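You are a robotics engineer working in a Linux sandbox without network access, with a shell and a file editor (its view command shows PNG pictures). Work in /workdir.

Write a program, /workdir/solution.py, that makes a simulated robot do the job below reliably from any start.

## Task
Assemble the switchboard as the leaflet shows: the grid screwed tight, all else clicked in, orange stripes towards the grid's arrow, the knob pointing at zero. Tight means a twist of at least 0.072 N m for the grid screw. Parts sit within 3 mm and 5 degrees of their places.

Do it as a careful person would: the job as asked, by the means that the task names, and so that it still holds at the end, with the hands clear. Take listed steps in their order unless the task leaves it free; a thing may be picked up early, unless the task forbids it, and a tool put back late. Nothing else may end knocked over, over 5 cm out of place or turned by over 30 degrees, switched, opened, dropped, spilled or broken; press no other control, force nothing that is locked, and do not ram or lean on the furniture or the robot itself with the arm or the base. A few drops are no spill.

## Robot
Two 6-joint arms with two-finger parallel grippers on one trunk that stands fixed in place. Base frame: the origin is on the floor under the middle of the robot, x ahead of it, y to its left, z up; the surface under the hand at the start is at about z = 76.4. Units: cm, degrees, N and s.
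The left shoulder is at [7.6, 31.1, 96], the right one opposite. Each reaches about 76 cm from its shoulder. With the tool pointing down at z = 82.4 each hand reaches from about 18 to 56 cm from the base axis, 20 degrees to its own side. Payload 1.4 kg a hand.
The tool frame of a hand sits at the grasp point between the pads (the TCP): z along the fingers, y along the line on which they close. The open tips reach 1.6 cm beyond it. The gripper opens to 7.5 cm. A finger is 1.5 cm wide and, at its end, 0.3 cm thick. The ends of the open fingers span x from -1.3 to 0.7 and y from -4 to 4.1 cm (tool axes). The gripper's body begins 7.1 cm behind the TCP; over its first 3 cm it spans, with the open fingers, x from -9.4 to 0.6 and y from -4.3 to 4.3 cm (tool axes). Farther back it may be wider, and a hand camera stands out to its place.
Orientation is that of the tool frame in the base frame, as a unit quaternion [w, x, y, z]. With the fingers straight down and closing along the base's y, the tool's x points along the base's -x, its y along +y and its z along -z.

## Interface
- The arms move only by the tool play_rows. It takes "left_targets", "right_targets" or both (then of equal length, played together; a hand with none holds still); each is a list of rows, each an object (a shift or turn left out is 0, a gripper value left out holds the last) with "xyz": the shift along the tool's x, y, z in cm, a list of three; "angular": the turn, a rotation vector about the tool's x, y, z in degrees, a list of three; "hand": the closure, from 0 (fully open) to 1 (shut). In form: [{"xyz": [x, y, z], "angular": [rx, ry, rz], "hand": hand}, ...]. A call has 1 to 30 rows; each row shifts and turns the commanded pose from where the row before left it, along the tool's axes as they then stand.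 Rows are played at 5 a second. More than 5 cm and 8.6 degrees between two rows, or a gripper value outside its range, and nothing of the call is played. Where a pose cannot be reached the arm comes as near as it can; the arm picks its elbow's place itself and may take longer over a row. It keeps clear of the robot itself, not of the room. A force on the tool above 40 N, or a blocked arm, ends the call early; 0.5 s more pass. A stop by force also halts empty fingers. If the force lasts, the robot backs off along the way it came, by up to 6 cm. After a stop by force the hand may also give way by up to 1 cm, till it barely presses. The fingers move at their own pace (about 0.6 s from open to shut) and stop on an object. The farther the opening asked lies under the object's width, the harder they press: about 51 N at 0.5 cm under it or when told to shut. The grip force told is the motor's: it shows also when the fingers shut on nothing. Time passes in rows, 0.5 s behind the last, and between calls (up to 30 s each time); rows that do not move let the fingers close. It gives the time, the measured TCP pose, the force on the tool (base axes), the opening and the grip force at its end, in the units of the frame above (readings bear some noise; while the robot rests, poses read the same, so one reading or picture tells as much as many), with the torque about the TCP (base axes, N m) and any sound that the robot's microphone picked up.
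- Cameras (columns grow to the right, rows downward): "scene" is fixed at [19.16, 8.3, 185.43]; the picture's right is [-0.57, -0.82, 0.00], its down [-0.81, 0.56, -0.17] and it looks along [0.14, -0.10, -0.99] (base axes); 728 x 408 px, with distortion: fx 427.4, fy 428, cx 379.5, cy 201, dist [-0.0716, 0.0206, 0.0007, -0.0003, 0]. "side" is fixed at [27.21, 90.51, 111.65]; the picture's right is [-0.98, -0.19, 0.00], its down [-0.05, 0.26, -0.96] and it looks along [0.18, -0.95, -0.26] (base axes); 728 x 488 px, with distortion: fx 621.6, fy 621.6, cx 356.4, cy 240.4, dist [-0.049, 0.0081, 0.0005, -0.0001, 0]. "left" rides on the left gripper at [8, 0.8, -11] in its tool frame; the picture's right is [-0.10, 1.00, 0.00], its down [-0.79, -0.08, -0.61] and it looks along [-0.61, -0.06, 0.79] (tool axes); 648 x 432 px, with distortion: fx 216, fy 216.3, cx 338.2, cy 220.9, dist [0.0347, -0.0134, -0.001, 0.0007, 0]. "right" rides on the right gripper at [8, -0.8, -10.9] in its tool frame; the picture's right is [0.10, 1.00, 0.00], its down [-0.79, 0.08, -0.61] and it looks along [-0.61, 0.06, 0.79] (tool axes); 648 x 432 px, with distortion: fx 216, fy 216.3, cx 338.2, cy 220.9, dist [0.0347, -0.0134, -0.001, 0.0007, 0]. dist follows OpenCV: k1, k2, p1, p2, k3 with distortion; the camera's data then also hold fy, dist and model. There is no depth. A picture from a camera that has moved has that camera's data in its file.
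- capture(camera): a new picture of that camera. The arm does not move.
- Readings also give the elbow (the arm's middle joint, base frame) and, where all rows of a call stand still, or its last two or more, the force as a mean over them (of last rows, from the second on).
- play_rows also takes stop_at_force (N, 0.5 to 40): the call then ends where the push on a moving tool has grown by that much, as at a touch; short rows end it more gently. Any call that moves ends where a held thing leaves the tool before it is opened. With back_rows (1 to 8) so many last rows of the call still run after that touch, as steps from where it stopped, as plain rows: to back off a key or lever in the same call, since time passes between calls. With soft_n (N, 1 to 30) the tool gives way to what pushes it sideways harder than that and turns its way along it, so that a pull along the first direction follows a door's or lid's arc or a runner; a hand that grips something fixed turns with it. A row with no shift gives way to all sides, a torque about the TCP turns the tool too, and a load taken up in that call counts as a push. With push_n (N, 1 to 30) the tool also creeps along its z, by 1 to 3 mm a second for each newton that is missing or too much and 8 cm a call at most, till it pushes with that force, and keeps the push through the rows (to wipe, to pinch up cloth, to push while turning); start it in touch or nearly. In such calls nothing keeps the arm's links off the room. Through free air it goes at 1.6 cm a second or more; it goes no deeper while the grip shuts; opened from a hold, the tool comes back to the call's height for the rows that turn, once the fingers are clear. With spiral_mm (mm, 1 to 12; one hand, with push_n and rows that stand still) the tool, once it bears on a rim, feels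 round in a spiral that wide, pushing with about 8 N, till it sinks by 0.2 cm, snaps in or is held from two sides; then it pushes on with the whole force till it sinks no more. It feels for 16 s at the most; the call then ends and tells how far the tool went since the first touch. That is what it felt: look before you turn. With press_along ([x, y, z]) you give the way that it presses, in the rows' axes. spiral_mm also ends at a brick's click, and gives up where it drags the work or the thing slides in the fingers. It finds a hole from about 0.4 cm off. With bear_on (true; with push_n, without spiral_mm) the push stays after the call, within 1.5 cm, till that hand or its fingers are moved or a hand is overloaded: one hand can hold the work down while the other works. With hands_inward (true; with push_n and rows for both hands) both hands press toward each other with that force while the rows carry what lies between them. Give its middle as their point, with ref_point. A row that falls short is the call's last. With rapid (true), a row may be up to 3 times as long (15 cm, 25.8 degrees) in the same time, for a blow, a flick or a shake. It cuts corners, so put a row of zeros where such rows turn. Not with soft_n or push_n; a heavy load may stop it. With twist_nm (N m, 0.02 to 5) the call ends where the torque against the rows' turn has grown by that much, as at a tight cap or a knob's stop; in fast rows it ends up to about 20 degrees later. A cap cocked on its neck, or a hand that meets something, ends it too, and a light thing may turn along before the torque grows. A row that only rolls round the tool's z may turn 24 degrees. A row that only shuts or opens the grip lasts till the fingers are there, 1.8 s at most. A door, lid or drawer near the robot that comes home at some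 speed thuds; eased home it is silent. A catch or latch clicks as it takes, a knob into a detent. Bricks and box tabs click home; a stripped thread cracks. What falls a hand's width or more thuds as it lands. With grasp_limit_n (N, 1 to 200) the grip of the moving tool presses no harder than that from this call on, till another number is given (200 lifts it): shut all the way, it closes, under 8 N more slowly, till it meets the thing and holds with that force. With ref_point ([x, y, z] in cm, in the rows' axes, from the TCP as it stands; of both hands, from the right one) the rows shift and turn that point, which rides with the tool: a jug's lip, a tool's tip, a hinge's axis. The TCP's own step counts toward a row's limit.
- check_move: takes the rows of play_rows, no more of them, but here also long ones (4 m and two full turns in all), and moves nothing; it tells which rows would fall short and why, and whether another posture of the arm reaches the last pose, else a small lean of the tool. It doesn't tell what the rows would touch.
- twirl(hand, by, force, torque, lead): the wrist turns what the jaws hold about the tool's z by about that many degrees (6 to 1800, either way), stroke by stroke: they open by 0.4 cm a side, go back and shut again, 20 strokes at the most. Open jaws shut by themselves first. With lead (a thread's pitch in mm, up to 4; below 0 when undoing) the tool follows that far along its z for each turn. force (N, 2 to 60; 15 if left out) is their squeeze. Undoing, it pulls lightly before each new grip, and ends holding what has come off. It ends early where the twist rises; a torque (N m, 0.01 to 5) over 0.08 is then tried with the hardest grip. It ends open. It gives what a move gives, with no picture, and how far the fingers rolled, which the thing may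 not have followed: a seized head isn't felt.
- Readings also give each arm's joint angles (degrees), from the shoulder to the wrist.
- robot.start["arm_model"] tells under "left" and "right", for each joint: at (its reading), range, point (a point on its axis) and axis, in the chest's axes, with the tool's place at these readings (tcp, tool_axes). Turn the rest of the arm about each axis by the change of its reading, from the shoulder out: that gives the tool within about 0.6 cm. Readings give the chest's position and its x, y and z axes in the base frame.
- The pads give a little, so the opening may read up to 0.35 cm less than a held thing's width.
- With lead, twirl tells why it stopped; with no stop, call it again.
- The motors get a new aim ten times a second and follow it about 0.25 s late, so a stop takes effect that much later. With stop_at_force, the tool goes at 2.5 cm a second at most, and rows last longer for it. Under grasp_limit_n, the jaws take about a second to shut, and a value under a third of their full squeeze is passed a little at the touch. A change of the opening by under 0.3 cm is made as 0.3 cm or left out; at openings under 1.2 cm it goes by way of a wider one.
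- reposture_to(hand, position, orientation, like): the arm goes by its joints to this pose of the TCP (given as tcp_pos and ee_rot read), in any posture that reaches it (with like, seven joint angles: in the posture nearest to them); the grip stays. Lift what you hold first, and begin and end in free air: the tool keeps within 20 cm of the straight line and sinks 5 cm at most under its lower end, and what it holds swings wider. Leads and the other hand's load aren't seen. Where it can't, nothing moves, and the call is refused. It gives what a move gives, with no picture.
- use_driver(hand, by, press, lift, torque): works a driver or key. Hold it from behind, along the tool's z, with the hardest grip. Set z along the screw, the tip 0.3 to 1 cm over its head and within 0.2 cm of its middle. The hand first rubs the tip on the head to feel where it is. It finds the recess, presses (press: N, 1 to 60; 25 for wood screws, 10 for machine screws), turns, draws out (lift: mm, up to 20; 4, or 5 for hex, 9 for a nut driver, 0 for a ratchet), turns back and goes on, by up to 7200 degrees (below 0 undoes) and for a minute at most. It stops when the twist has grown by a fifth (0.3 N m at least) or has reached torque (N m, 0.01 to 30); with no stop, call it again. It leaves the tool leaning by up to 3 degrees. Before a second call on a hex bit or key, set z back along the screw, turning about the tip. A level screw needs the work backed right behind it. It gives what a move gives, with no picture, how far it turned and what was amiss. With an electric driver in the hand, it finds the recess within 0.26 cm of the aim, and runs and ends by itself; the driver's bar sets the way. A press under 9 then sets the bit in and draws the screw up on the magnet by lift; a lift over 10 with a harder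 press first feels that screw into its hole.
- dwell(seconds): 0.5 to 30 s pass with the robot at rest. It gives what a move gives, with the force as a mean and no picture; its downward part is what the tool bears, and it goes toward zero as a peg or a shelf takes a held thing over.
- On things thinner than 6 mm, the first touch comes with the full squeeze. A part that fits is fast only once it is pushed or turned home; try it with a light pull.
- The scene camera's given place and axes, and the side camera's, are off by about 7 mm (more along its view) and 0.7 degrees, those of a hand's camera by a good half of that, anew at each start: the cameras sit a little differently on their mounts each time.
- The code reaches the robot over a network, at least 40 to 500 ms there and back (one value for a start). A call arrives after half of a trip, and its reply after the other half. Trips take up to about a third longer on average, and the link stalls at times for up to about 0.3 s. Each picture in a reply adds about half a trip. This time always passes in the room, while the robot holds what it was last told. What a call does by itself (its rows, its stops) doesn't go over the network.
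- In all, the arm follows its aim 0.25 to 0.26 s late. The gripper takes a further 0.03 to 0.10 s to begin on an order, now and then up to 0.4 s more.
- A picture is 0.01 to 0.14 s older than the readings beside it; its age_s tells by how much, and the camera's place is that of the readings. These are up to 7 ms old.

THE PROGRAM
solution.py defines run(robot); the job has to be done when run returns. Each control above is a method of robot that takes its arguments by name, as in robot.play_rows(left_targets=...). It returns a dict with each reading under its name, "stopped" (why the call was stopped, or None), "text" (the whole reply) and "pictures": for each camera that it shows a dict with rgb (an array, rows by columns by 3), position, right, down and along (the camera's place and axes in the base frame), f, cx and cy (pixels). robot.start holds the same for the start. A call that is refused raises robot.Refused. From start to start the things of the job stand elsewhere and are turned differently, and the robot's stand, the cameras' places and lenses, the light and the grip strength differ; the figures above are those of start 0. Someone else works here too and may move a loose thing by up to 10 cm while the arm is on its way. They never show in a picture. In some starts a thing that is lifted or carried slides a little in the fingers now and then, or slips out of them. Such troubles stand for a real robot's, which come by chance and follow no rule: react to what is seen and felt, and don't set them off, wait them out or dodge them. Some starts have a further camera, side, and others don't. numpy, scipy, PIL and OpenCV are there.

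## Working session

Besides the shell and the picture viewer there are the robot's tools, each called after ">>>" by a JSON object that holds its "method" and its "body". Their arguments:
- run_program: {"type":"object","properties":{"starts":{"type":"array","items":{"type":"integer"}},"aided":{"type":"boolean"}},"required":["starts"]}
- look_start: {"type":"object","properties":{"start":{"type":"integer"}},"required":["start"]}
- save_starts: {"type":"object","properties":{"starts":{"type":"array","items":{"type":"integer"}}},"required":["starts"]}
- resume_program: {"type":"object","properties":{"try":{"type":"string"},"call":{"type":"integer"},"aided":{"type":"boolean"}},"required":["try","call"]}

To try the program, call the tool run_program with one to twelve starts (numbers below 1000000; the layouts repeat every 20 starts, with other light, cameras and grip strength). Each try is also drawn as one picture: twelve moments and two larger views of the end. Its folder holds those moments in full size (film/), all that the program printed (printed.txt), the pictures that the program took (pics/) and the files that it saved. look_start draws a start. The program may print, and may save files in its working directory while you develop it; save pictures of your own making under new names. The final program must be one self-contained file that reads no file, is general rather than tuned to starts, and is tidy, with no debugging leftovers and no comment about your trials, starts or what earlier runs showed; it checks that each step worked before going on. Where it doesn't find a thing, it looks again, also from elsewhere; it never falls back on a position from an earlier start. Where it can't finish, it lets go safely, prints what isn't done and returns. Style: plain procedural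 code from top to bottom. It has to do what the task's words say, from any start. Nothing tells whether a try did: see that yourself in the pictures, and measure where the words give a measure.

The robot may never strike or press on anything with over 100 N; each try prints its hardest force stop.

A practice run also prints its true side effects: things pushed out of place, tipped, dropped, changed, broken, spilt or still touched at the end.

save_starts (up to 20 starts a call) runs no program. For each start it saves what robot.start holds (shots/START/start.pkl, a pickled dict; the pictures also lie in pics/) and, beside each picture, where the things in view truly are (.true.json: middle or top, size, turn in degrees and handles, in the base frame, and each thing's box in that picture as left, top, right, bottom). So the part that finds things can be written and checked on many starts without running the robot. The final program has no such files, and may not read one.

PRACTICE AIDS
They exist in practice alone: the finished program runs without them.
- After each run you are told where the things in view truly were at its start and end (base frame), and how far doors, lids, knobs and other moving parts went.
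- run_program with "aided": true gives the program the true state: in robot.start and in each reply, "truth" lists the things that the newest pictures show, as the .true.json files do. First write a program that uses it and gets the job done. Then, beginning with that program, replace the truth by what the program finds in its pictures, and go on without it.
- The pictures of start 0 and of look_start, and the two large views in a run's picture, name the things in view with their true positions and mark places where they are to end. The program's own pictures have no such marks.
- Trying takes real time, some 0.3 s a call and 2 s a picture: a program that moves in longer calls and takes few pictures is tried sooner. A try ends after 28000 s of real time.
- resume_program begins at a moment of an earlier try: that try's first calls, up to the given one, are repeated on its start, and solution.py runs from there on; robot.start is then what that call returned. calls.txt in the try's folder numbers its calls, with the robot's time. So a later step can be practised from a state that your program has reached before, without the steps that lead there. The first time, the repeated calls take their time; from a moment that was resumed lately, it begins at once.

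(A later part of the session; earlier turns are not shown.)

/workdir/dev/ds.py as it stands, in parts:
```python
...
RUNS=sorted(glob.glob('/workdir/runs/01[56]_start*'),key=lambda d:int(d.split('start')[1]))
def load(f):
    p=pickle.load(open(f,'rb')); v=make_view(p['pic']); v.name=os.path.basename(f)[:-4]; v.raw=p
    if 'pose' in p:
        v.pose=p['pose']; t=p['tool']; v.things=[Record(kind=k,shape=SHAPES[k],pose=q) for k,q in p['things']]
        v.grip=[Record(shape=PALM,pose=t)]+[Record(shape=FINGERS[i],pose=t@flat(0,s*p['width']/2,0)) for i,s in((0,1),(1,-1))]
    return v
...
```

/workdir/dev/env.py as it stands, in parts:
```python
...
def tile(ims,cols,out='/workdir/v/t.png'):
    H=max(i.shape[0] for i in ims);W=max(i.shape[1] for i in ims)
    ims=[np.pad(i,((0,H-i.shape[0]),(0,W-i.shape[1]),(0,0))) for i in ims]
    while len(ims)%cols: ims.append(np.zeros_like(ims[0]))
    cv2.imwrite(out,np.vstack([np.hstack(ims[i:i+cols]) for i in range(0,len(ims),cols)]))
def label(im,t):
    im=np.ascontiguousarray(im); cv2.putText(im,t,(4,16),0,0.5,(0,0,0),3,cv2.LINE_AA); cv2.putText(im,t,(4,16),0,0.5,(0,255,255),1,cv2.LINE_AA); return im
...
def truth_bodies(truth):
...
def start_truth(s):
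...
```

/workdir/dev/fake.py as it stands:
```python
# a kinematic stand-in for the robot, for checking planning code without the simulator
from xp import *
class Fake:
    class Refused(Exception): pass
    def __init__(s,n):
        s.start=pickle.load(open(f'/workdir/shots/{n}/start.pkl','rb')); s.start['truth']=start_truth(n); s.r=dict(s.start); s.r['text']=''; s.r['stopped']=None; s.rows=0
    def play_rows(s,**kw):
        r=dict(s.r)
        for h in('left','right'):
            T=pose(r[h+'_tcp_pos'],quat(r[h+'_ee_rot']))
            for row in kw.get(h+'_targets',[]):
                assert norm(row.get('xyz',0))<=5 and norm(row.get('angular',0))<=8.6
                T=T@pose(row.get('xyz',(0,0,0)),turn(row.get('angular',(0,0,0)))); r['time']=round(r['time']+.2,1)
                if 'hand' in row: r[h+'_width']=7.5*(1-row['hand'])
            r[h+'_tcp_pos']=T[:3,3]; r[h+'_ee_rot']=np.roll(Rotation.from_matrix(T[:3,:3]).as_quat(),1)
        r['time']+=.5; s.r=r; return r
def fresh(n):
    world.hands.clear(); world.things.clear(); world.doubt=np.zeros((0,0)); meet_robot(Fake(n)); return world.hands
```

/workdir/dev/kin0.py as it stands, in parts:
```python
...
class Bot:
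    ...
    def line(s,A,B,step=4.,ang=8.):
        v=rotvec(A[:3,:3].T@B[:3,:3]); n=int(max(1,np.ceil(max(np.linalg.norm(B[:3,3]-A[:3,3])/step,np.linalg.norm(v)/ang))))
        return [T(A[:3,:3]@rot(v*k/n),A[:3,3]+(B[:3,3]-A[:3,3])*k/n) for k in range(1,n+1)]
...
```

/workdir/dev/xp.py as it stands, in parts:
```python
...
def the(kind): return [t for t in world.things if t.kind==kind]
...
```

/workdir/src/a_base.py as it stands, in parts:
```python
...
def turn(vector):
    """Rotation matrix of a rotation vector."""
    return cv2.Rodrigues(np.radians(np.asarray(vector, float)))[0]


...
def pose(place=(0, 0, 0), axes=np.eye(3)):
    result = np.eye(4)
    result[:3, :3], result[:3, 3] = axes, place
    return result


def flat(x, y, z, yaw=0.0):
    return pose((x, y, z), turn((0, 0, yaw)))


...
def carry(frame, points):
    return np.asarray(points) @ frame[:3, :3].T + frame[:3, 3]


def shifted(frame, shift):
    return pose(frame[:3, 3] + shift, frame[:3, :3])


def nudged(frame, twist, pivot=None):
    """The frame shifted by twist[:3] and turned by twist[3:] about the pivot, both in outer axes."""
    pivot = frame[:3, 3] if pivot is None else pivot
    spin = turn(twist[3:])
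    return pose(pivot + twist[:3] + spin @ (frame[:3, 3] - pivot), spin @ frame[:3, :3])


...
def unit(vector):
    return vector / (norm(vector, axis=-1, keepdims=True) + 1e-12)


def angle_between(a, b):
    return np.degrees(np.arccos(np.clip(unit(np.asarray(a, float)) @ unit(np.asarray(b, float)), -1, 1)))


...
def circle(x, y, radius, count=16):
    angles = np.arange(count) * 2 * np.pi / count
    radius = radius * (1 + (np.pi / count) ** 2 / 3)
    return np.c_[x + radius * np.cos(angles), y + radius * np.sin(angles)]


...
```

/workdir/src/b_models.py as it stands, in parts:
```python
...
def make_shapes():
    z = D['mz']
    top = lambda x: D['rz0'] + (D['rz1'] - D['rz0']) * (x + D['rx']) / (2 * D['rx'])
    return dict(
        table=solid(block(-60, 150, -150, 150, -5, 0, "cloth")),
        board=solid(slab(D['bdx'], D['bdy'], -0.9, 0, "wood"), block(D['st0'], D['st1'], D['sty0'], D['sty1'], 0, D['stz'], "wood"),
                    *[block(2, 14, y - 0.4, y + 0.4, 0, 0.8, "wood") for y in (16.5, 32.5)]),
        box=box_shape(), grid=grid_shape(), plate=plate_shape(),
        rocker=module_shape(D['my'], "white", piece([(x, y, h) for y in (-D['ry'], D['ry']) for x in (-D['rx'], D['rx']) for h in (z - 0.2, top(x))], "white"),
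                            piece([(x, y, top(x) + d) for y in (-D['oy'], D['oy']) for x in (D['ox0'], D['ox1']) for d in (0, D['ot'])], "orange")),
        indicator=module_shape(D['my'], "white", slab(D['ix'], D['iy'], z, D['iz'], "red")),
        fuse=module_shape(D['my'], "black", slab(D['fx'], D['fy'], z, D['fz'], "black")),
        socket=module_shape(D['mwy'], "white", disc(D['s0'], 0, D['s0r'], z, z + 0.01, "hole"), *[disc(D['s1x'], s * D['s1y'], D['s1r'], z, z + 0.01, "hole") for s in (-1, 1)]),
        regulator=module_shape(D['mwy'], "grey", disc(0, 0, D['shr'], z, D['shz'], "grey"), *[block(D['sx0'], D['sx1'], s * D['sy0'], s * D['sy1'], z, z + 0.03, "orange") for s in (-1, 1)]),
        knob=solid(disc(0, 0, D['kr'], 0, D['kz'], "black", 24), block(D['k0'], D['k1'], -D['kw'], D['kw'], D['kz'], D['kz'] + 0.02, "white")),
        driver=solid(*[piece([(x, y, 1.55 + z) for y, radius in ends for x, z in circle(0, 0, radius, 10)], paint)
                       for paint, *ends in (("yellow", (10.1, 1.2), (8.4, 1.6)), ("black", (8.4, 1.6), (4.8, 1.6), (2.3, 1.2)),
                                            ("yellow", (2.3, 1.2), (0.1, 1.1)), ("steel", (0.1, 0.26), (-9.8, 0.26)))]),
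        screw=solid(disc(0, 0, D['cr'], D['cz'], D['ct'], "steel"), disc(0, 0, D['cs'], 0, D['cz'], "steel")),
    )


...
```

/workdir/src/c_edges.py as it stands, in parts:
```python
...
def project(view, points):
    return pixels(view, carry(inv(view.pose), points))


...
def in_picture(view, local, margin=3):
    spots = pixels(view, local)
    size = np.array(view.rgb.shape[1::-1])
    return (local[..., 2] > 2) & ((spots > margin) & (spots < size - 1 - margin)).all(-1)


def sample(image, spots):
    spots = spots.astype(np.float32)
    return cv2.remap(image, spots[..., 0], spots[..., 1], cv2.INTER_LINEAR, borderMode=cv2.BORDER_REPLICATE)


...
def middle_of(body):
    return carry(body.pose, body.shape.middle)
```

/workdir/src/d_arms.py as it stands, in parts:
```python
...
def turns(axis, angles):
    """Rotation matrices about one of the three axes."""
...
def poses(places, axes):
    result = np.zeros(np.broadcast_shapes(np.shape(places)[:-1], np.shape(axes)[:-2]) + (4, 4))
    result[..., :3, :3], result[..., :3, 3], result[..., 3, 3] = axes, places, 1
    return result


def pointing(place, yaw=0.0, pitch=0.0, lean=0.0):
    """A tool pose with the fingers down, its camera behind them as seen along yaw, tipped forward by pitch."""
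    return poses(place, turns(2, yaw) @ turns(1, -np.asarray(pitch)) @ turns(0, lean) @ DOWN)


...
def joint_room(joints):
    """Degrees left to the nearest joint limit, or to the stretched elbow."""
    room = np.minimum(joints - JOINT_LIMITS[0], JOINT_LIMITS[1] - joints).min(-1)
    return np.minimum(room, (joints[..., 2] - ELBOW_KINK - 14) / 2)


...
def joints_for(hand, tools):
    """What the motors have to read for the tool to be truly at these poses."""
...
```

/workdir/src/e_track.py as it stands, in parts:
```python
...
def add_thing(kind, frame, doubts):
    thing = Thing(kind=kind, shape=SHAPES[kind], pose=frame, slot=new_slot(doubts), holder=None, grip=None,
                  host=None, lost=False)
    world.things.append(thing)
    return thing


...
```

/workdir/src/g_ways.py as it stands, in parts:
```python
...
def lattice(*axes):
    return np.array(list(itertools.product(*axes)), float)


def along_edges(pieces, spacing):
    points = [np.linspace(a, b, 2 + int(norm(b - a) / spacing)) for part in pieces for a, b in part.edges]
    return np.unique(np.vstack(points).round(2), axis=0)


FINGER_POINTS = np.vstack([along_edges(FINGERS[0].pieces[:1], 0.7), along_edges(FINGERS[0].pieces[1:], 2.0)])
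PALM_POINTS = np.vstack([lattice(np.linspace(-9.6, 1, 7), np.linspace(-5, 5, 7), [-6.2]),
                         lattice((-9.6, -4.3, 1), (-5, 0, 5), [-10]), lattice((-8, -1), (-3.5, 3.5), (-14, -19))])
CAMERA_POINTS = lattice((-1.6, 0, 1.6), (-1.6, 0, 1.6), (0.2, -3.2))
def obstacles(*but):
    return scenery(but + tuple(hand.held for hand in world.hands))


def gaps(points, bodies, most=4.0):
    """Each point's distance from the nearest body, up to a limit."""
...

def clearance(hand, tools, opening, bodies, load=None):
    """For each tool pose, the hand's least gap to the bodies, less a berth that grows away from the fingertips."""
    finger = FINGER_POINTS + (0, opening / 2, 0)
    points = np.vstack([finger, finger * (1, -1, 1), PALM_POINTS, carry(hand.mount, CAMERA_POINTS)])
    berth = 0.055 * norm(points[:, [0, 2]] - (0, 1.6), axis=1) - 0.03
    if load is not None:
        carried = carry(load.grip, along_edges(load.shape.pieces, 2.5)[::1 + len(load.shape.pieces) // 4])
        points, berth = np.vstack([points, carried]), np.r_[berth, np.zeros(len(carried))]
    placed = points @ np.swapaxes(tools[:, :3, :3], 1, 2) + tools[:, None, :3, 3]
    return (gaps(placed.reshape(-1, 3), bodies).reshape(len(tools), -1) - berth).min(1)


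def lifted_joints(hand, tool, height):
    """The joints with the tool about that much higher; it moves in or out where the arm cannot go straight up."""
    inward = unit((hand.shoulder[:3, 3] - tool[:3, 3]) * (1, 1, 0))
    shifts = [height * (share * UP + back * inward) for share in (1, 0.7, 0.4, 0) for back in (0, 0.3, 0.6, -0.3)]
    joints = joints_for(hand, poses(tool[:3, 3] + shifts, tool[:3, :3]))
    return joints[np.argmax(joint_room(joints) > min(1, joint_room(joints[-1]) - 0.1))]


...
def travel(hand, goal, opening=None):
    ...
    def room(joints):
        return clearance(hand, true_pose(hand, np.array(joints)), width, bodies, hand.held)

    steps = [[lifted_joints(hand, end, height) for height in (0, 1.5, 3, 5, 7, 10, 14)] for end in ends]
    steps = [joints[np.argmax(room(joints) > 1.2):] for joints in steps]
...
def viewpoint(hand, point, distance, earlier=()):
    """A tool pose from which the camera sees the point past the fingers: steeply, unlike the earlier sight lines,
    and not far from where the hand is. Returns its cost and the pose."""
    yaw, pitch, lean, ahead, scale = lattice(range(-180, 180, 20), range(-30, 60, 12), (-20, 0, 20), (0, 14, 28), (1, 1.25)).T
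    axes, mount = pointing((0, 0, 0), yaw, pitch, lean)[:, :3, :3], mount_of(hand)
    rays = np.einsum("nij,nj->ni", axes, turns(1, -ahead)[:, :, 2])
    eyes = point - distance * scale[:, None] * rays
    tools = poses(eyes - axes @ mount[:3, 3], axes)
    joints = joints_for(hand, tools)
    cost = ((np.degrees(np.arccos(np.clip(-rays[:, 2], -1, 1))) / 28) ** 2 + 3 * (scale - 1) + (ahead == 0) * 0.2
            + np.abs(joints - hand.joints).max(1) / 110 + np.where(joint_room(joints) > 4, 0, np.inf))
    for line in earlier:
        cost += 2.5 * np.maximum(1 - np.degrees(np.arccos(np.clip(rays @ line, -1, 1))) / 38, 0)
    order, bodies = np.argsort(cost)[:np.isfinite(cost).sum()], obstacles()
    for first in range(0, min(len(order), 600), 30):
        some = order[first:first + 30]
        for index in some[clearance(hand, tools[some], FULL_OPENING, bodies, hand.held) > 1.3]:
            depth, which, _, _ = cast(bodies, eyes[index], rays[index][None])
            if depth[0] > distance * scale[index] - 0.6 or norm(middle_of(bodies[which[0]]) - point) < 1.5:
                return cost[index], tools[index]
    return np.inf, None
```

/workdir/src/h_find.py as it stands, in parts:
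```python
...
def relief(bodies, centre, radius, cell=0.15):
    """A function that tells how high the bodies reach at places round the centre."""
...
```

```bash
cd /workdir && grep -n -B3 -A3 "push_n" runs/007_start3/solution.py | cut -c1-220 | head -40; echo ------; tail -32 runs/013_start3/solution.py | cut -c1-240; ./lg 007 200 | grep -v "see \|fly" | tail -22
```

```text
21-    fly(L,aim(2.5),88); see(L,'over',grid); settle(L,aim(1.0)); see(L,'over2',grid); settle(L,aim(0.8)); st(L,aim(0),'hover')
22-    save('grid_hover')
23-    slide(L,aim(-0.5),step=0.2,stop_at_force=4); st(L,aim(0),'touch'); see(L,'touch',grid)
24:    play(L,[{}]*8,push_n=8); st(L,aim(0),'pushed'); see(L,'pushed',grid); snap('side','side')
25-    set_opening(L,3); set_holder(grid,None); loosen(grid,[.1,.1,.1,1,1,1]); slide(L,shifted(tool_of(L),(0,0,3))); see(L,'left',grid); print(tr('box'),inv(box.pose)@grid.pose)
26-    save('grid_in')
27-    rk=sorted(the('rocker'),key=lambda t:t.pose[1,3])[0]
--
37-    save('rocker_hover')
38-    slide(L,aim(-0.1),step=0.2,stop_at_force=4); st(L,aim(0),'touch'); see(L,'touch',rk)
39-    for n in (6,12,20,28):
40:        play(L,[{}]*8,push_n=n); st(L,aim(0),f'pushed{n}')
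41-    see(L,'pushed',rk)
42-    set_opening(L,6); set_holder(rk,None); loosen(rk,[.1,.1,.1,1,1,1]); slide(L,shifted(tool_of(L),(0,0,3))); see(L,'left',rk); print(tr('box'),inv(grid.pose)@rk.pose)
43-    save('rocker_in')
------
import sys; sys.path.insert(0,'/workdir/dev')
from xp import *
def run(robot):
    L,R=begin(robot,'/workdir/runs/010_start3/stroke11.state')
    box,grid=the('box')[0],the('grid')[0]
    hole=lambda: carry(box.pose,(0,-7.8,3.62))
    aim=lambda dz,yaw: pointing(hole()+(0,0,dz),yaw)@flat(-0.07,0,-1.62)
    def tz(n=3):
        r=[np.r_[R.force,R.torque*100]]
        for _ in range(n): play(R,[{}]); r.append(np.r_[R.force,R.torque*100])
        return np.array(r)[:,[2,5]].T.ravel()
    slide(R,aim(.2,0),aim(.2,60))
    for lim,tw,dz,push in ((200,.1,.2,4),(200,.12,.2,4),(200,.14,.2,4),(200,.16,.2,4),(200,.18,.2,4),(200,.2,.15,4),(200,.25,.1,4),(200,.3,.1,8)):
        slide(R,aim(dz,80))
        settle(R,aim(dz,80),.06); shake([box,grid],hole(),.03,.2); v=take_view(R); fit_things(v,[box,grid]+the('board')); settle(R,aim(dz,80),.06)
        set_opening(R,0,grasp_limit_n=lim); print('LIM',lim,'TW',tw,'g',R.squeeze,'w',R.width,'dz',round(tool_of(R)[2,3]-1.62-hole()[2],2)); h0=hole()
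        play(R,[{}]*3,push_n=push); z=tool_of(R)[2,3]-1.62-hole()[2]; print('   pressed dz',round(z,2),R.force)
        slide(R,*[aim(z,a) for a in np.linspace(80,-7,30)[1:]],twist_nm=tw,push_n=push); print('   turned',round(yaw_of(tool_of(R))%360-260,1),'dz',round(tool_of(R)[2,3]-1.62-hole()[2],2),'w',R.width,'load',tz())
        set_opening(R,2.2); slide(R,shifted(tool_of(R),(0,0,.3))); shake([box,grid],hole(),.3,2); v=take_view(R); fit_things(v,[box,grid]+the('board')); print('      ',tr('screw')[0],tr('box'),'rel',wrap(tr('screw')[0][1]-tr('box')[0][1]))
    save('end')
  down t=84 left at [38.01 17.05 80.58] miss [ 0.01  0.05  0.02  0.06  0.   -0.04] F [ 0.6  0.2 -0.1] T [-0.02  0.02  0.  ] w 6.19 g 0.0
   t=86 left at [38.03 17.05 80.55] F [0.05 0.03 1.46] T [-0.03 -0.04  0.  ] w 4.5 g 51.0
     truth rocker [([37.8, 17.1, 81.8], -90.0, 0), ([38.0, 22.8, 79.0], -90.0, 0), ([38.0, 28.6, 79.0], -90.0, 0), ([38.0, 34.4, 79.0], -90.0, 0)] est [37.83 17.08 81.82] -90.1 0.3
     truth rocker [([43.2, 7.2, 84.3], -90.0, 1), ([38.0, 22.8, 79.0], -90.0, 0), ([38.0, 28.6, 79.0], -90.0, 0), ([38.0, 34.4, 79.0], -90.0, 0)] est [43.27  7.18 84.37] -89.9 0.3
     truth rocker [([43.4, 7.3, 83.2], -90.0, 1), ([38.0, 22.8, 79.0], -90.0, 0), ([38.0, 28.6, 79.0], -90.0, 0), ([38.0, 34.4, 79.0], -90.0, 0)] est [43.46  7.22 83.24] -90.2 0.7
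  hover t=97 left at [43.41  7.26 84.63] miss [ 0.06 -0.01  1.6  -0.17 -0.2   0.28] F [ 0.7  0.5 -0.6] T [ 0.02  0.   -0.03] w 4.5 g 51.4
== state rocker_hover call 76
    stopped: stopped in row 8 (left hand): the force on the tool changed by as much as was asked; the commanded pose now lies on the row's line, as far along as the tool got
  touch t=100 left at [43.36  7.29 83.99] miss [ 0.01  0.02  0.96  0.06  0.2  -0.04] F [-1.   1.4 -0.9] T [-0.02  0.01  0.01] w 4.5 g 50.9
     truth rocker [([43.2, 7.3, 82.4], -90.0, 1), ([38.0, 22.8, 79.0], -90.0, 0), ([38.0, 28.6, 79.0], -90.0, 0), ([38.0, 34.4, 79.0], -90.0, 0)] est [43.33  7.21 82.46] -90.1 0.6
  pushed6 t=103 left at [43.34  7.16 83.58] miss [-0.01 -0.11  0.56  0.12  0.24 -0.06] F [-0.64 -0.01  4.16] T [-0.02  0.02  0.02] w 4.5 g 50.6
  pushed12 t=105 left at [43.36  7.25 83.05] miss [ 0.01 -0.02  0.03  0.43 -0.1  -0.08] F [-0.5  -1.21 10.08] T [-0.04  0.03  0.  ] w 4.5 g 50.4
    said: heard: snap
  pushed20 t=108 left at [43.36  7.26 82.48] miss [ 0.01 -0.01 -0.55  0.68 -0.19 -0.01] F [-0.91 -1.47 16.82] T [-0.16  0.34  0.02] w 4.5 g 51.3
  pushed28 t=110 left at [43.15  7.39 82.23] miss [-0.2   0.12 -0.8   0.92  0.2  -0.01] F [-0.79 -1.76 26.12] T [-0.23  0.52  0.05] w 4.5 g 50.4
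     truth rocker [([43.3, 7.2, 81.2], -90.0, 2), ([38.0, 22.8, 79.0], -90.0, 0), ([38.0, 28.6, 79.0], -90.0, 0), ([38.0, 34.4, 79.0], -90.0, 0)] est [43.09  7.42 80.75] -90.1 1.3
     truth rocker [([43.2, 7.3, 81.2], -90.0, 2), ([38.0, 22.8, 79.0], -90.0, 0), ([38.0, 28.6, 79.0], -90.0, 0), ([38.0, 34.4, 79.0], -90.0, 0)] est [43.64  7.49 80.58] -90.2 1.7
[([39.4, 2.0, 79.1], -90.0, 0)] [[ 1.    0.   -0.02  4.21]
 [-0.    1.   -0.01  5.45]
 [ 0.02  0.01  1.   -1.78]
 [ 0.    0.    0.    1.  ]]
== state rocker_in call 86
```

View /workdir/start0/pics/000_scene.png

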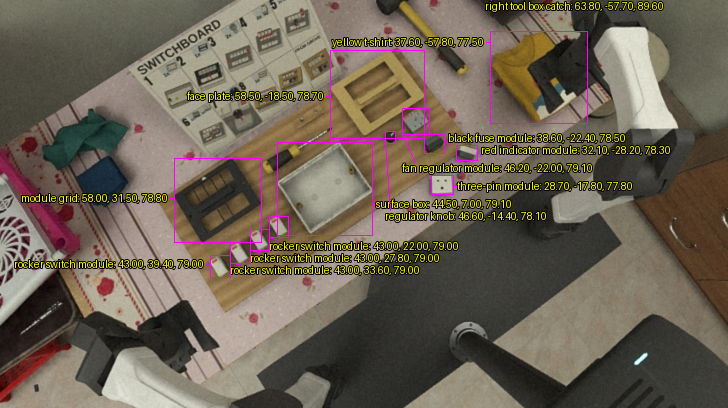

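```bash
cd /workdir/dev && python - <<'E'
from ds import *
ims=[]
for d in RUNS:
    H=pickle.load(open(d+'/cal.state','rb'))['hands']
    print(d.split('start')[1],*[f'{h.error[:6]} {h.error[6:12]}' for h in H],sep=' | ')
    fs=sorted(glob.glob(d+'/*survey.pkl')); best=None
    for f in fs:
        v=load(f); c=v.pose[:3,3]; P=np.array([17.2,np.clip(c[1],-28,28),87.])
        for z in (87,79.7):
            pass
        if in_picture(v,carry(inv(v.pose),np.array([17.2,P[1],80.])),30) and (best is None or c[0]>best[0]): best=(c[0],v,P[1])
    if best:
        _,v,y0=best; z,y=np.meshgrid(np.arange(90,76,-.1),y0+np.arange(8,-8,-.1),indexing='ij')
        im=sample(v.rgb,project(v,np.stack([z*0+17.2,y,z],-1)))[...,::-1].clip(0,255); im=(255*(im/255)**.6).astype('u1').copy()
        for zz in(87,79.7): cv2.line(im,(0,int((90-zz)/.1)),(20,int((90-zz)/.1)),(0,255,0),1)
        ims.append(label(im,d.split('start')[1]+' %.0f %.0f'%(v.pose[0,3],v.pose[2,3])))
tile(ims,5)
E
```

```text
0 | [0.  0.7 0.6 0.  0.  0. ] [ 0.   0.   0.2  0.  -1.   0. ] | [0.  0.7 0.6 0.  0.  0. ] [ 0.   0.   0.2  0.  -1.   0. ]
2 | [0.  0.7 0.6 0.  0.  0. ] [ 0.   0.   0.2  0.  -1.   0. ] | [0.  0.7 0.6 0.  0.  0. ] [ 0.   0.   0.2  0.  -1.   0. ]
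4 | [0.  0.7 0.6 0.  0.  0. ] [ 0.   0.   0.2  0.  -1.   0. ] | [0.  0.7 0.6 0.  0.  0. ] [ 0.   0.   0.2  0.  -1.   0. ]
5 | [0.  0.7 0.6 0.  0.  0. ] [ 0.   0.   0.2  0.  -1.   0. ] | [0.  0.7 0.6 0.  0.  0. ] [ 0.   0.   0.2  0.  -1.   0. ]
8 | [0.  0.7 0.6 0.  0.  0. ] [ 0.   0.   0.2  0.  -1.   0. ] | [0.  0.7 0.6 0.  0.  0. ] [ 0.   0.   0.2  0.  -1.   0. ]
9 | [0.  0.7 0.6 0.  0.  0. ] [ 0.   0.   0.2  0.  -1.   0. ] | [0.  0.7 0.6 0.  0.  0. ] [ 0.   0.   0.2  0.  -1.   0. ]
10 | [0.  0.7 0.6 0.  0.  0. ] [ 0.   0.   0.2  0.  -1.   0. ] | [0.  0.7 0.6 0.  0.  0. ] [ 0.   0.   0.2  0.  -1.   0. ]
15 | [0.  0.7 0.6 0.  0.  0. ] [ 0.   0.   0.2  0.  -1.   0. ] | [0.  0.7 0.6 0.  0.  0. ] [ 0.   0.   0.2  0.  -1.   0. ]
16 | [0.  0.7 0.6 0.  0.  0. ] [ 0.   0.   0.2  0.  -1.   0. ] | [0.  0.7 0.6 0.  0.  0. ] [ 0.   0.   0.2  0.  -1.   0. ]
19 | [0.  0.7 0.6 0.  0.  0. ] [ 0.   0.   0.2  0.  -1.   0. ] | [0.  0.7 0.6 0.  0.  0. ] [ 0.   0.   0.2  0.  -1.   0. ]
```

View /workdir/v/t.png

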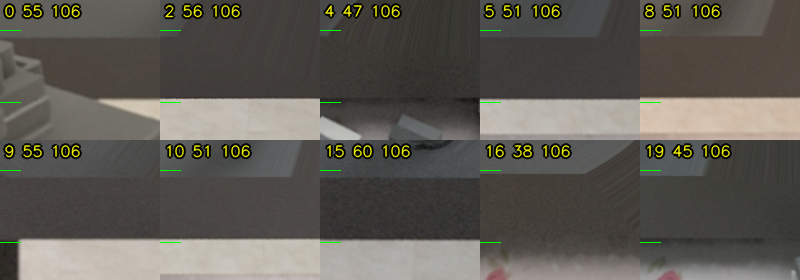

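```bash
cd /workdir && cat > src/j_plan.py <<'E'


# ---------------------------------------------------------------- choosing how to take a part and where to put it

# A pinch: the yaw of the hand about the part, the point between the pads, the width there, a cost,
# and whether the part can go home held like this.
PINCHES = dict(
    grid=[(90, (0, y, 0.9), 1.3, abs(y) / 7, True) for y in (-3.5, 0, 3.5)]
    + [(0, (x, 0, 0.26), 2.8, 1.5, True) for x in (-3.7, 3.7)],
    plate=[(90, (0, y, 2.2), 1.4, abs(y) / 7, True) for y in (-4, 0, 4)]
    + [(0, (x, y, 1.4), 3.2, 2, False) for x in (-4, 4) for y in (-8.15, 8.15)],
    knob=[(0, (0, 0, 0.85), 2.7, 0, True)],
    screw=[(0, (0, 0, 1.4), 0.8, 0, True), (0, (0, 0, 0.45), 0.35, 1, False)],
    **{kind: [(90, (0, 0, 2.05), 4.6, 0, True), (0, (0, 0, 2.05), 2 * SHAPES[kind].high[1], 0.7, False)]
       for kind in sum(LOOKALIKES, ())})

# Where on the pads that point may lie (the tool's x and z), and a cost.
CONTACTS = ((0.1, 1.08, 0), (-0.3, 1.08, 0.05), (0.15, 1.35, 0.2), (0.4, 1.22, 0.15), (-0.6, 0.98, 0.15),
            (0.52, 1.42, 0.5), (-0.33, 1.4, 0.5))
ROUND, EITHER_WAY = ("screw", "knob"), ("screw", "fuse", "indicator")
STAGING_COST = 2.5


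def grips_of(kind):
    """All tool poses in a part's frame, but for turns that leave the part's shape as it is."""
    return [Record(tool=pointing(centre, yaw, pitch) @ flat(-x, 0, -z), centre=np.array(centre, float), yaw=yaw,
                   width=width, cost=cost + more, final=final and abs(pitch) < 55)
            for yaw, centre, width, cost, final in PINCHES[kind] for pitch in np.arange(-180, 180, 6)
            for x, z, more in CONTACTS]


def ease(hand, tools, floor, least_room=3):
    """A cost for each tool pose; it is infinite where the arm cannot get there or the hand would meet the floor."""
    points, berth = hand_points(hand, 1.5)
    outer = ConvexHull(points).vertices
    cost, some = np.full(tools.shape[:-2], np.inf), tools[..., 2, 2] < -0.5
    lowest = (tools[some][:, 2] @ np.c_[points[outer], np.ones(len(outer))].T - berth[outer]).min(1)
    some[some] = lowest > np.broadcast_to(floor, cost.shape)[some]
    if some.any():
        room, tilt = joint_room(joints_for(hand, tools[some])), np.degrees(np.arccos(np.clip(-tools[some][:, 2, 2], -1, 1)))
        cost[some] = np.where(room > least_room, 6 / (np.abs(room) + 3) + 0.35 * (tilt / 45) ** 2, np.inf)
    return cost


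def seat_costs(hand, part, tools, grips):
    """For each turn of the part and each grip: the cost of putting it home. A steep tool and camera are best."""
    cost = ease(hand, tools, BOARD_Z + 2, 4) + [0 if grip.final else np.inf for grip in grips]
    sight = -tools[..., 2, :3] @ unit((0, 0, 1.2) - hand.mount[:3, 3])
    tilt, slant = (np.degrees(np.arccos(np.clip(cosine, -1, 1))) for cosine in (-tools[..., 2, 2], sight))
    cost += (np.maximum(tilt - 20, 0) / 16) ** 2 + 0.6 * (slant / 45) ** 2
    widths = np.broadcast_to([grip.width for grip in grips], cost.shape)
    for width in np.unique(widths[np.isfinite(cost)]):
        for opening in (width - 0.2, loose_opening(width)):
            some = np.isfinite(cost) & (widths == width)
            if some.any():
                cost[some] += np.where(clearance(hand, tools[some], opening, obstacles(part)) > 0.03, 0, np.inf)
    return cost


def loose_opening(width):
    return max(width + 0.55, 1.6)


def free_places(part, seat):
    """A few level places with room round them, handy for both arms, where the part can be set down."""
    radius, centre, bodies = norm(part.shape.high[:2]), np.array([40.0, 0, 0]), obstacles(part)
    height_at = relief(bodies, centre, 72, 0.6)
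    places = lattice(np.arange(20 + radius, 58, 2.5), np.arange(-42, 43, 2.5))

    def heights(reach):
        return height_at(places[:, None] + np.vstack([circle(0, 0, r, 24) for r in np.arange(0, reach, 0.7)]))

    level = height_at(places)
    cost = (np.mean(heights(radius + 12) > level[:, None] + 1.2, axis=1) * 4 + (level < BOARD_Z - 0.1) * 0.8
            + norm(places - seat[:2, 3], axis=1) / 40 + (np.maximum(norm(places - (6, 0), axis=1) - 30, 0) / 25) ** 2
            + (np.abs(places[:, 1]) / 35) ** 2 + np.maximum(28 - places[:, 0], 0) / 4)
    cost[(np.ptp(heights(radius + 1.5 + 1.5 * (radius < 6)), axis=1) > 0.1) | (level > BOARD_Z + 0.1)] = np.inf
    chosen = []
    while len(chosen) < 8 and np.isfinite(cost.min()):
        chosen.append(np.r_[places[cost.argmin()], level[cost.argmin()], cost.min()])
        cost[norm(places - chosen[-1][:2], axis=1) < 9] = np.inf
    return np.reshape(chosen, (-1, 4))


def stages_of(part, places, yaw):
    """Ways to set the part down when the hand has this yaw about it: the poses in which it is let go, slightly
    tipped perhaps, and those in which it comes to rest."""
    shape, axis = part.shape, turn((0, 0, yaw))[:, 1]
    rests = (78, -78) if part.kind == "screw" else (0,) if shape.radius > 6 else (0, 90, -90)
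    tips = (0, 15, 30, 42) if part.kind == "screw" else (0,) if shape.radius > 6 else (0, 8, -8, 16, -16)
    place, heading, rest = lattice(range(len(places)), range(0, 360, 24), rests).T
    place = places[place.astype(int)]

    def frames(angles):
        axes = turns(2, heading) @ Rotation.from_rotvec(np.outer(np.radians(angles), axis)).as_matrix()
        lowest = (axes[:, 2] @ (shape.corners - shape.middle).T).min(1)
        return poses(place[:, :3] - np.outer(lowest, UP) - axes @ shape.middle, axes)

    return Record(rest=frames(rest), release=np.array([frames(rest + tip * np.sign(rest + 0.1)) for tip in tips]),
                  floor=place[:, 2], cost=0.4 * place[:, 3] + np.abs(tips)[:, None] / max(max(tips), 1))


def onward_costs(stages, grips, seats, seat):
    """For each turn of the part: what it would cost to get it home from each stage, or a guess where it can't be."""
    useful = np.flatnonzero(np.isfinite(seats).any((0, 1)))
    tilt = np.degrees(np.arccos(np.clip(stages.rest[:, 2, 2], -1, 1)))
    best = np.tile(9 + tilt / 22 + norm(stages.rest[:, :2, 3] - seat[:2, 3], axis=1) / 12, (seats.shape[1], 1))
    for (index, hand), half in itertools.product(enumerate(world.hands), (0, 1)) if len(useful) else ():
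        tools = stages.rest[:, None] @ (flat(0, 0, 0, 180 * half) @ np.array([grips[g].tool for g in useful]))
        picks = ease(hand, tools, stages.floor[:, None] + 0.03, 6) + [grips[g].cost for g in useful]
        turned = np.roll(seats[index], half * seats.shape[1] // 2, axis=0)[:, useful]
        best = np.minimum(best, (picks + turned[:, None]).min(2))
    return best


def way_out(hand, tool, opening, bodies, ways):
    """The first of the shifts by which the open hand can come to the tool pose and leave it."""
    for way in ways:
        tools = poses(tool[:3, 3] + np.vstack([np.outer((0, 0.15, 0.4, 0.7, 1), way), way + UP]), tool[:3, :3])
        if (joint_room(joints_for(hand, tools[:-1])) > 1).all() and (clearance(hand, tools, opening, bodies) > 0.03).all():
            return way
    return None


def approach_of(hand, part, tool, width):
    """The opening with which to come to the part, and the shift that leads away from it; None if there is no room."""
    others, back = obstacles(part), -tool[:3, 2]
    roofed = gaps(carry(part.pose, part.shape.corners) + 2.5 * UP, [SHELF]).min() < 0.8
    ways = [np.array([5.0, 0, 0.1])] if roofed else [3.5 * UP, 3.5 * back, 2 * UP + 2 * unit(back * (1, 1, 0))]
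    if clearance(hand, tool[None], width, others)[0] > 0.03:
        for opening in np.minimum(width + np.array([1.6, 0.9]), FULL_OPENING):
            way = way_out(hand, tool, opening, others + [part], ways)
            if way is not None:
                return opening, way
    return None


def plan_move(part, seat, unease=0.0, may_seat=True):
    """The best way to move the part: home if that goes well, else to a place where it lies better.

    Unease adds chance to the costs, so that what has failed is not simply done again."""
    grips, spins = grips_of(part.kind), np.arange(0, 360, 15 if part.kind in ROUND else 180)
    turned = poses(np.zeros(3), turns(2, spins))
    held = np.array([grip.tool for grip in grips])
    seats = np.array([seat_costs(hand, part, (seat @ turned)[:, None] @ held, grips) for hand in world.hands])
    seat_spin = np.indices(seats.shape)[1]
    if part.kind in EITHER_WAY:
        seat_spin[:], seats[:] = seats.argmin(1)[:, None], seats.min(1)[:, None]
    places = free_places(part, seat)
    stages = {yaw: stages_of(part, places, yaw) for yaw in {grip.yaw for grip in grips} if len(places)}
    for each in stages.values():
        each.onward = onward_costs(each, grips, seats, seat)
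    least = STAGING_COST + min((each.onward.min() + each.cost.min() for each in stages.values()), default=np.inf)

    # A lying screw that is out of reach for a square pinch is fetched askew; the fingers turn it as they close.
    askew = (0, 20, -20, 40, -40, 60, -60, 80, -80) if part.kind == "screw" and abs(part.pose[2, 2]) < 0.7 else (0,)
    random, offers = np.random.default_rng(int(100 * unease)), []
    floor = min(carry(part.pose, part.shape.corners)[:, 2].min(), BOARD_Z) - 0.9 * (part.kind != "screw")
    for (index, hand), skew in itertools.product(enumerate(world.hands), askew):
        pivot = carry(part.pose, grips[0].centre)
        tools = (nudged(part.pose, np.r_[0, 0, 0, 0, 0, skew], pivot) @ turned)[:, None] @ held
        picks = (ease(hand, tools, floor, 1.5) + [grip.cost for grip in grips] + abs(skew) / 15 + 0.2 * hand.parked
                 + 4 * np.abs(tools[..., 2, 1]) + unease * random.random((len(spins), len(grips) // len(CONTACTS))).repeat(len(CONTACTS), 1))
        direct = seats[index] + (0 if may_seat and not skew else np.inf)
        offers += [(picks[s, g] + min(direct[s, g], least), picks[s, g], direct[s, g], index, s, g, tools[s, g])
                   for s, g in np.argwhere(np.isfinite(picks))]
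    best = Record(cost=np.inf)
    for bound, pick, direct, index, s, g, tool in sorted(offers, key=lambda offer: offer[0])[:2500]:
        if bound > best.cost - 0.1:
            break
        hand, grip = world.hands[index], grips[g]
        plan = Record(cost=pick + direct, hand=hand, grip=inv(part.pose) @ tool, centre=carry(inv(grip.tool), grip.centre),
                      width=grip.width, spin=flat(0, 0, 0, spins[seat_spin[index, s, g]] - spins[s]), release=None)
        stage = stages.get(grip.yaw)
        if direct > least:
            tools = stage.release @ grip.tool
            costs = pick + STAGING_COST + stage.cost + stage.onward[s] + ease(hand, tools, stage.floor + 0.03)
            for at in (np.unravel_index(at, costs.shape) for at in np.argsort(costs, axis=None)[:6]):
                if costs[at] < min(plan.cost, best.cost) and way_out(
                        hand, tools[at], grip.width + 1.2, obstacles(part), [3.5 * UP]) is not None:
                    plan.cost, plan.release, plan.floor = costs[at], tools[at], stage.floor[at[1]]
                    plan.rest = stage.rest[at[1]] @ inv(turned[s])
        approach = approach_of(hand, part, tool, grip.width) if plan.cost < best.cost else None
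        if approach is not None:
            best, (plan.opening, plan.away) = plan, approach
    return best if np.isfinite(best.cost) else None
E
python - <<'E'
s=open('/workdir/src/g_ways.py').read()
a=s.index('def clearance('); b=s.index('def lifted_joints(')
s=s[:a]+'''def hand_points(hand, opening):
    """Points all over the hand, and the berth that each wants: it grows away from the fingertips."""
    finger = FINGER_POINTS + (0, opening / 2, 0)
    points = np.vstack([finger, finger * (1, -1, 1), PALM_POINTS, carry(hand.mount, CAMERA_POINTS)])
    return points, 0.055 * norm(points[:, [0, 2]] - (0, 1.6), axis=1) - 0.03


def clearance(hand, tools, opening, bodies, load=None, most=1.5):
    """For each tool pose, the least gap between the hand with its load and the bodies, less the berth."""
    points, berth = hand_points(hand, opening)
    if load is not None:
        carried = carry(load.grip, along_edges(load.shape.pieces, 2.5)[::1 + len(load.shape.pieces) // 4])
        points, berth = np.vstack([points, carried]), np.r_[berth, np.zeros(len(carried))]
    placed = points @ np.swapaxes(tools[:, :3, :3], 1, 2) + tools[:, None, :3, 3]
    return (gaps(placed.reshape(-1, 3), bodies, most).reshape(len(tools), -1) - berth).min(1)


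'''+s[b:]
s=s.replace("width, bodies, hand.held)\n\n    steps","width, bodies, hand.held, 4.0)\n\n    steps").replace("FULL_OPENING, bodies, hand.held) > 1.3","FULL_OPENING, bodies, hand.held, 3.0) > 1.3")
open('/workdir/src/g_ways.py','w').write(s)
E
cat > dev/t23.py <<'E'
# planner check on true layouts (kinematic)
from fake import *
SEATS=dict(rocker=[(3.9,y) for y in(5.2,2.6,0,-2.6)],fuse=[(-3.9,0)],indicator=[(3.9,-5.2)],socket=[(-3.9,3.9)],regulator=[(-3.9,-3.9)])
def true_world(n):
    fresh(n); B=truth_bodies(start_truth(n)); B.sort(key=lambda b:b.kind!='board'); T=start_truth(n)
    for b in B:
        fr=b.pose
        if b.kind=='screw' and b.tilt>5:
            t=min((t for t in T if t['name']=='grid screw'),key=lambda t:norm(middle_of(b)-t['centre'])); az=AZ.get((n,t['tilt'],t['yaw']),t['yaw']+127)
            R=turn((0,0,az))@turn((0,b.tilt,0)); fr=pose(middle_of(b)-R@b.shape.middle,R)
        add_thing(b.kind,fr,np.ones(6)*.1)
    add_thing('driver',world.things[0].pose@flat(7.5,0,0),np.ones(6)*.1)
    for t in world.things[1:]:
        low=carry(t.pose,t.shape.corners)[:,2].min()
        if low<TABLE_Z: t.pose=shifted(t.pose,(0,0,TABLE_Z-low))
AZ={(5,78,-9):118,(10,78,37):268,(15,78,55):288,(15,78,-89):39,(16,78,64):296,(16,78,-132):-5,(19,78,-49):185,(8,113,79):212,(9,30,-45):125,(10,108,-1):206}
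if __name__=='__main__':
  for n in map(int,sys.argv[1:]):
    true_world(n); box,grid=the('box')[0],the('grid')[0]; G=box.pose@flat(0,0,3.1); t0=time.time(); out=[]
    jobs=[(grid,G)]+[(s,G@flat(0,y,-.2)) for s,y in zip(the('screw'),(7.8,-7.8))]
    for k in SEATS: jobs+=[(t,G@flat(x,y,-.88)) for t,(x,y) in zip(the(k),SEATS[k])]
    jobs+=[(the('knob')[0],G@flat(-3.9,-3.9,1.95)),(the('plate')[0],G@flat(0,0,-.07))]
    for part,seat in jobs:
        o=part.kind[:3]
        for k in range(4):
            p=plan_move(part,seat)
            if p is None: o+=' !!NONE'; break
            tl=angle_between((part.pose@p.grip)[:3,2],-UP)
            if p.release is None: o+=f" {p.hand.name[0]}{tl:.0f}>H{angle_between((seat@p.spin@p.grip)[:3,2],-UP):.0f}:{p.cost:.1f}"; break
            o+=f" {p.hand.name[0]}{tl:.0f}>({p.rest[0,3]:.0f},{p.rest[1,3]:.0f})t{angle_between(p.rest[:3,2],UP):.0f}"; part.pose=p.rest
        else: o+=' !!LOOP'
        part.pose=seat; out.append(o)
    print(n,f'{time.time()-t0:.0f}s',*out,sep='|')
E
cd dev && python t23.py 3 15
```

```text
3|23s|gri l6>H6:1.3|scr r24>H24:2.0|scr r36>(34,-12)t78 r0>(33,-11)t78 r0>(33,-11)t78 r0>(33,-11)t78 !!LOOP|roc l6>H6:0.9|roc l6>H6:1.0|roc l0>H0:1.1|roc l6>H6:1.3|fus r12>(36,19)t90 l42>(35,18)t0 l6>H6:0.8|ind l4>(36,19)t90 r48>H42:3.9|soc r0>H0:1.2|reg r6>H6:0.8|kno r12>H12:0.8|pla r0>H0:1.5
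15|17s|gri l36>H36:5.4|scr !!NONE|scr r42>(30,1)t78 r0>(31,-10)t78 r0>(31,-10)t78 r0>(31,-10)t78 !!LOOP|roc r24>H24:2.4|roc r30>H30:3.1|roc l6>(30,0)t0 r18>H18:0.9|roc l6>(30,0)t0 r18>H18:0.9|fus r30>(30,-2)t0 r6>H6:0.9|ind r54>H36:2.7|soc r18>H18:1.1|reg r18>H18:0.9|kno r18>H18:0.8|pla r24>(53,-37)t0 r12>H12:1.1
```

```bash
cd /workdir/dev && sed -i 's/G@flat(0,y,-.2)/G@flat(0,y,.1)/' t23.py && python t23.py 3 && cat > t24.py <<'E'
from t23 import *
for n in map(int,sys.argv[1:]):
  true_world(n)
  for part in the('screw'):
    c=carry(part.pose,(0,0,1.4)); print(n,'head',c,'board',carry(inv(world.things[0].pose),c),'axis',part.pose[:3,2])
    for hand in world.hands:
        az=np.degrees(np.arctan2(*(c-hand.shoulder[:3,3])[1::-1]))
        for pitch in (36,42,48,51,54):
            row=[]
            for dy in(-40,-20,0,20,40):
                T=pointing(c,az+dy,pitch)@flat(-.52,0,-1.42); r=joint_room(joints_for(hand,T))
                if r>0:
                    cl=[(clearance(hand,T[None],2.4,[b])[0],getattr(b,'kind','x')) for b in obstacles(part)]; row.append('%+d: %.0f %.2f%s'%(dy,r,*min(cl)))
            if row: print('  ',hand.name,pitch,*row,sep=' | ')
E
python t24.py 15 9
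```

```text
3|22s|gri l6>H6:1.3|scr r24>H24:2.0|scr r36>(34,-12)t78 r0>(33,-11)t78 r36>H42:3.4|roc l6>H6:0.9|roc l6>H6:1.0|roc l0>H0:1.1|roc l6>H6:1.3|fus r12>(36,19)t90 l42>(35,18)t0 l6>H6:0.8|ind l4>(36,19)t90 r48>H42:3.9|soc r0>H0:1.2|reg r6>H6:0.8|kno r12>H12:0.8|pla r0>H0:1.5
15 head [ 71.88 -17.96  77.72] board [16.88 -4.96  0.42] axis [ 0.3  -0.93  0.21]
   | right | 48 | -20: 6 -0.36box | +0: 10 -1.11box | +20: 6 -1.01plate
   | right | 51 | -20: 10 -0.64box | +0: 13 -1.12box | +20: 10 -1.27plate
   | right | 54 | -20: 13 -1.26board | +0: 16 -1.26board | +20: 13 -1.26board
15 head [ 68.36 -26.13  77.72] board [ 13.36 -13.13   0.42] axis [0.76 0.62 0.21]
   | right | 36 | -20: 5 -0.16box | +0: 8 0.12board | +20: 5 0.12board
   | right | 42 | -40: 5 -1.01box | -20: 14 -1.05box | +0: 16 0.11board | +20: 14 0.11board | +40: 5 0.02plate
   | right | 48 | -40: 12 -0.96box | -20: 20 -1.11box | +0: 22 -0.79knob | +20: 20 -0.84plate | +40: 12 -1.14plate
   | right | 51 | -40: 15 -1.04box | -20: 22 -1.12box | +0: 25 -1.62knob | +20: 22 -0.74plate | +40: 15 -0.83plate
   | right | 54 | -40: 17 -1.26board | -20: 25 -1.26board | +0: 27 -1.26board | +20: 25 -1.26board | +40: 17 -1.26board
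9 head [67.13 -4.35 77.72] board [17.13 -6.35  0.42] axis [-0.29  0.41  0.87]
   | left | 54 | +0: 5 -1.21board
   | right | 42 | +0: 1 0.11board
   | right | 48 | -20: 9 -0.40box | +0: 12 -0.90plate | +20: 9 -0.94plate
   | right | 51 | -20: 12 -0.77box | +0: 15 -0.92plate | +20: 12 -0.72plate
   | right | 54 | -40: 3 -1.39board | -20: 15 -1.39board | +0: 18 -1.39board | +20: 15 -1.39board | +40: 3 -1.39board
9 head [63.5 -7.2 78.7] board [13.5 -9.2  1.4] axis [0. 0. 1.]
   | left | 48 | +0: 2 -0.86box
   | left | 51 | -20: 3 -1.60driver | +0: 8 -0.94box | +20: 3 0.15box
   | left | 54 | -20: 8 -1.47driver | +0: 12 -0.90box | +20: 8 -0.53box
   | right | 36 | -20: 7 0.31board | +0: 10 0.31board | +20: 8 0.31board
   | right | 42 | -40: 7 0.19box | -20: 16 -0.77box | +0: 18 0.31board | +20: 16 0.31board | +40: 7 0.23plate
   | right | 48 | -40: 14 0.18box | -20: 21 -0.96box | +0: 24 -0.34plate | +20: 21 -0.49plate | +40: 14 -0.90plate
   | right | 51 | -40: 16 0.21box | -20: 24 -1.08box | +0: 26 -0.95plate | +20: 24 -1.11plate | +40: 16 -1.08plate
   | right | 54 | -40: 18 -0.71box | -20: 26 -1.08box | +0: 28 -0.44plate | +20: 26 -0.74plate | +40: 19 -0.94plate
```

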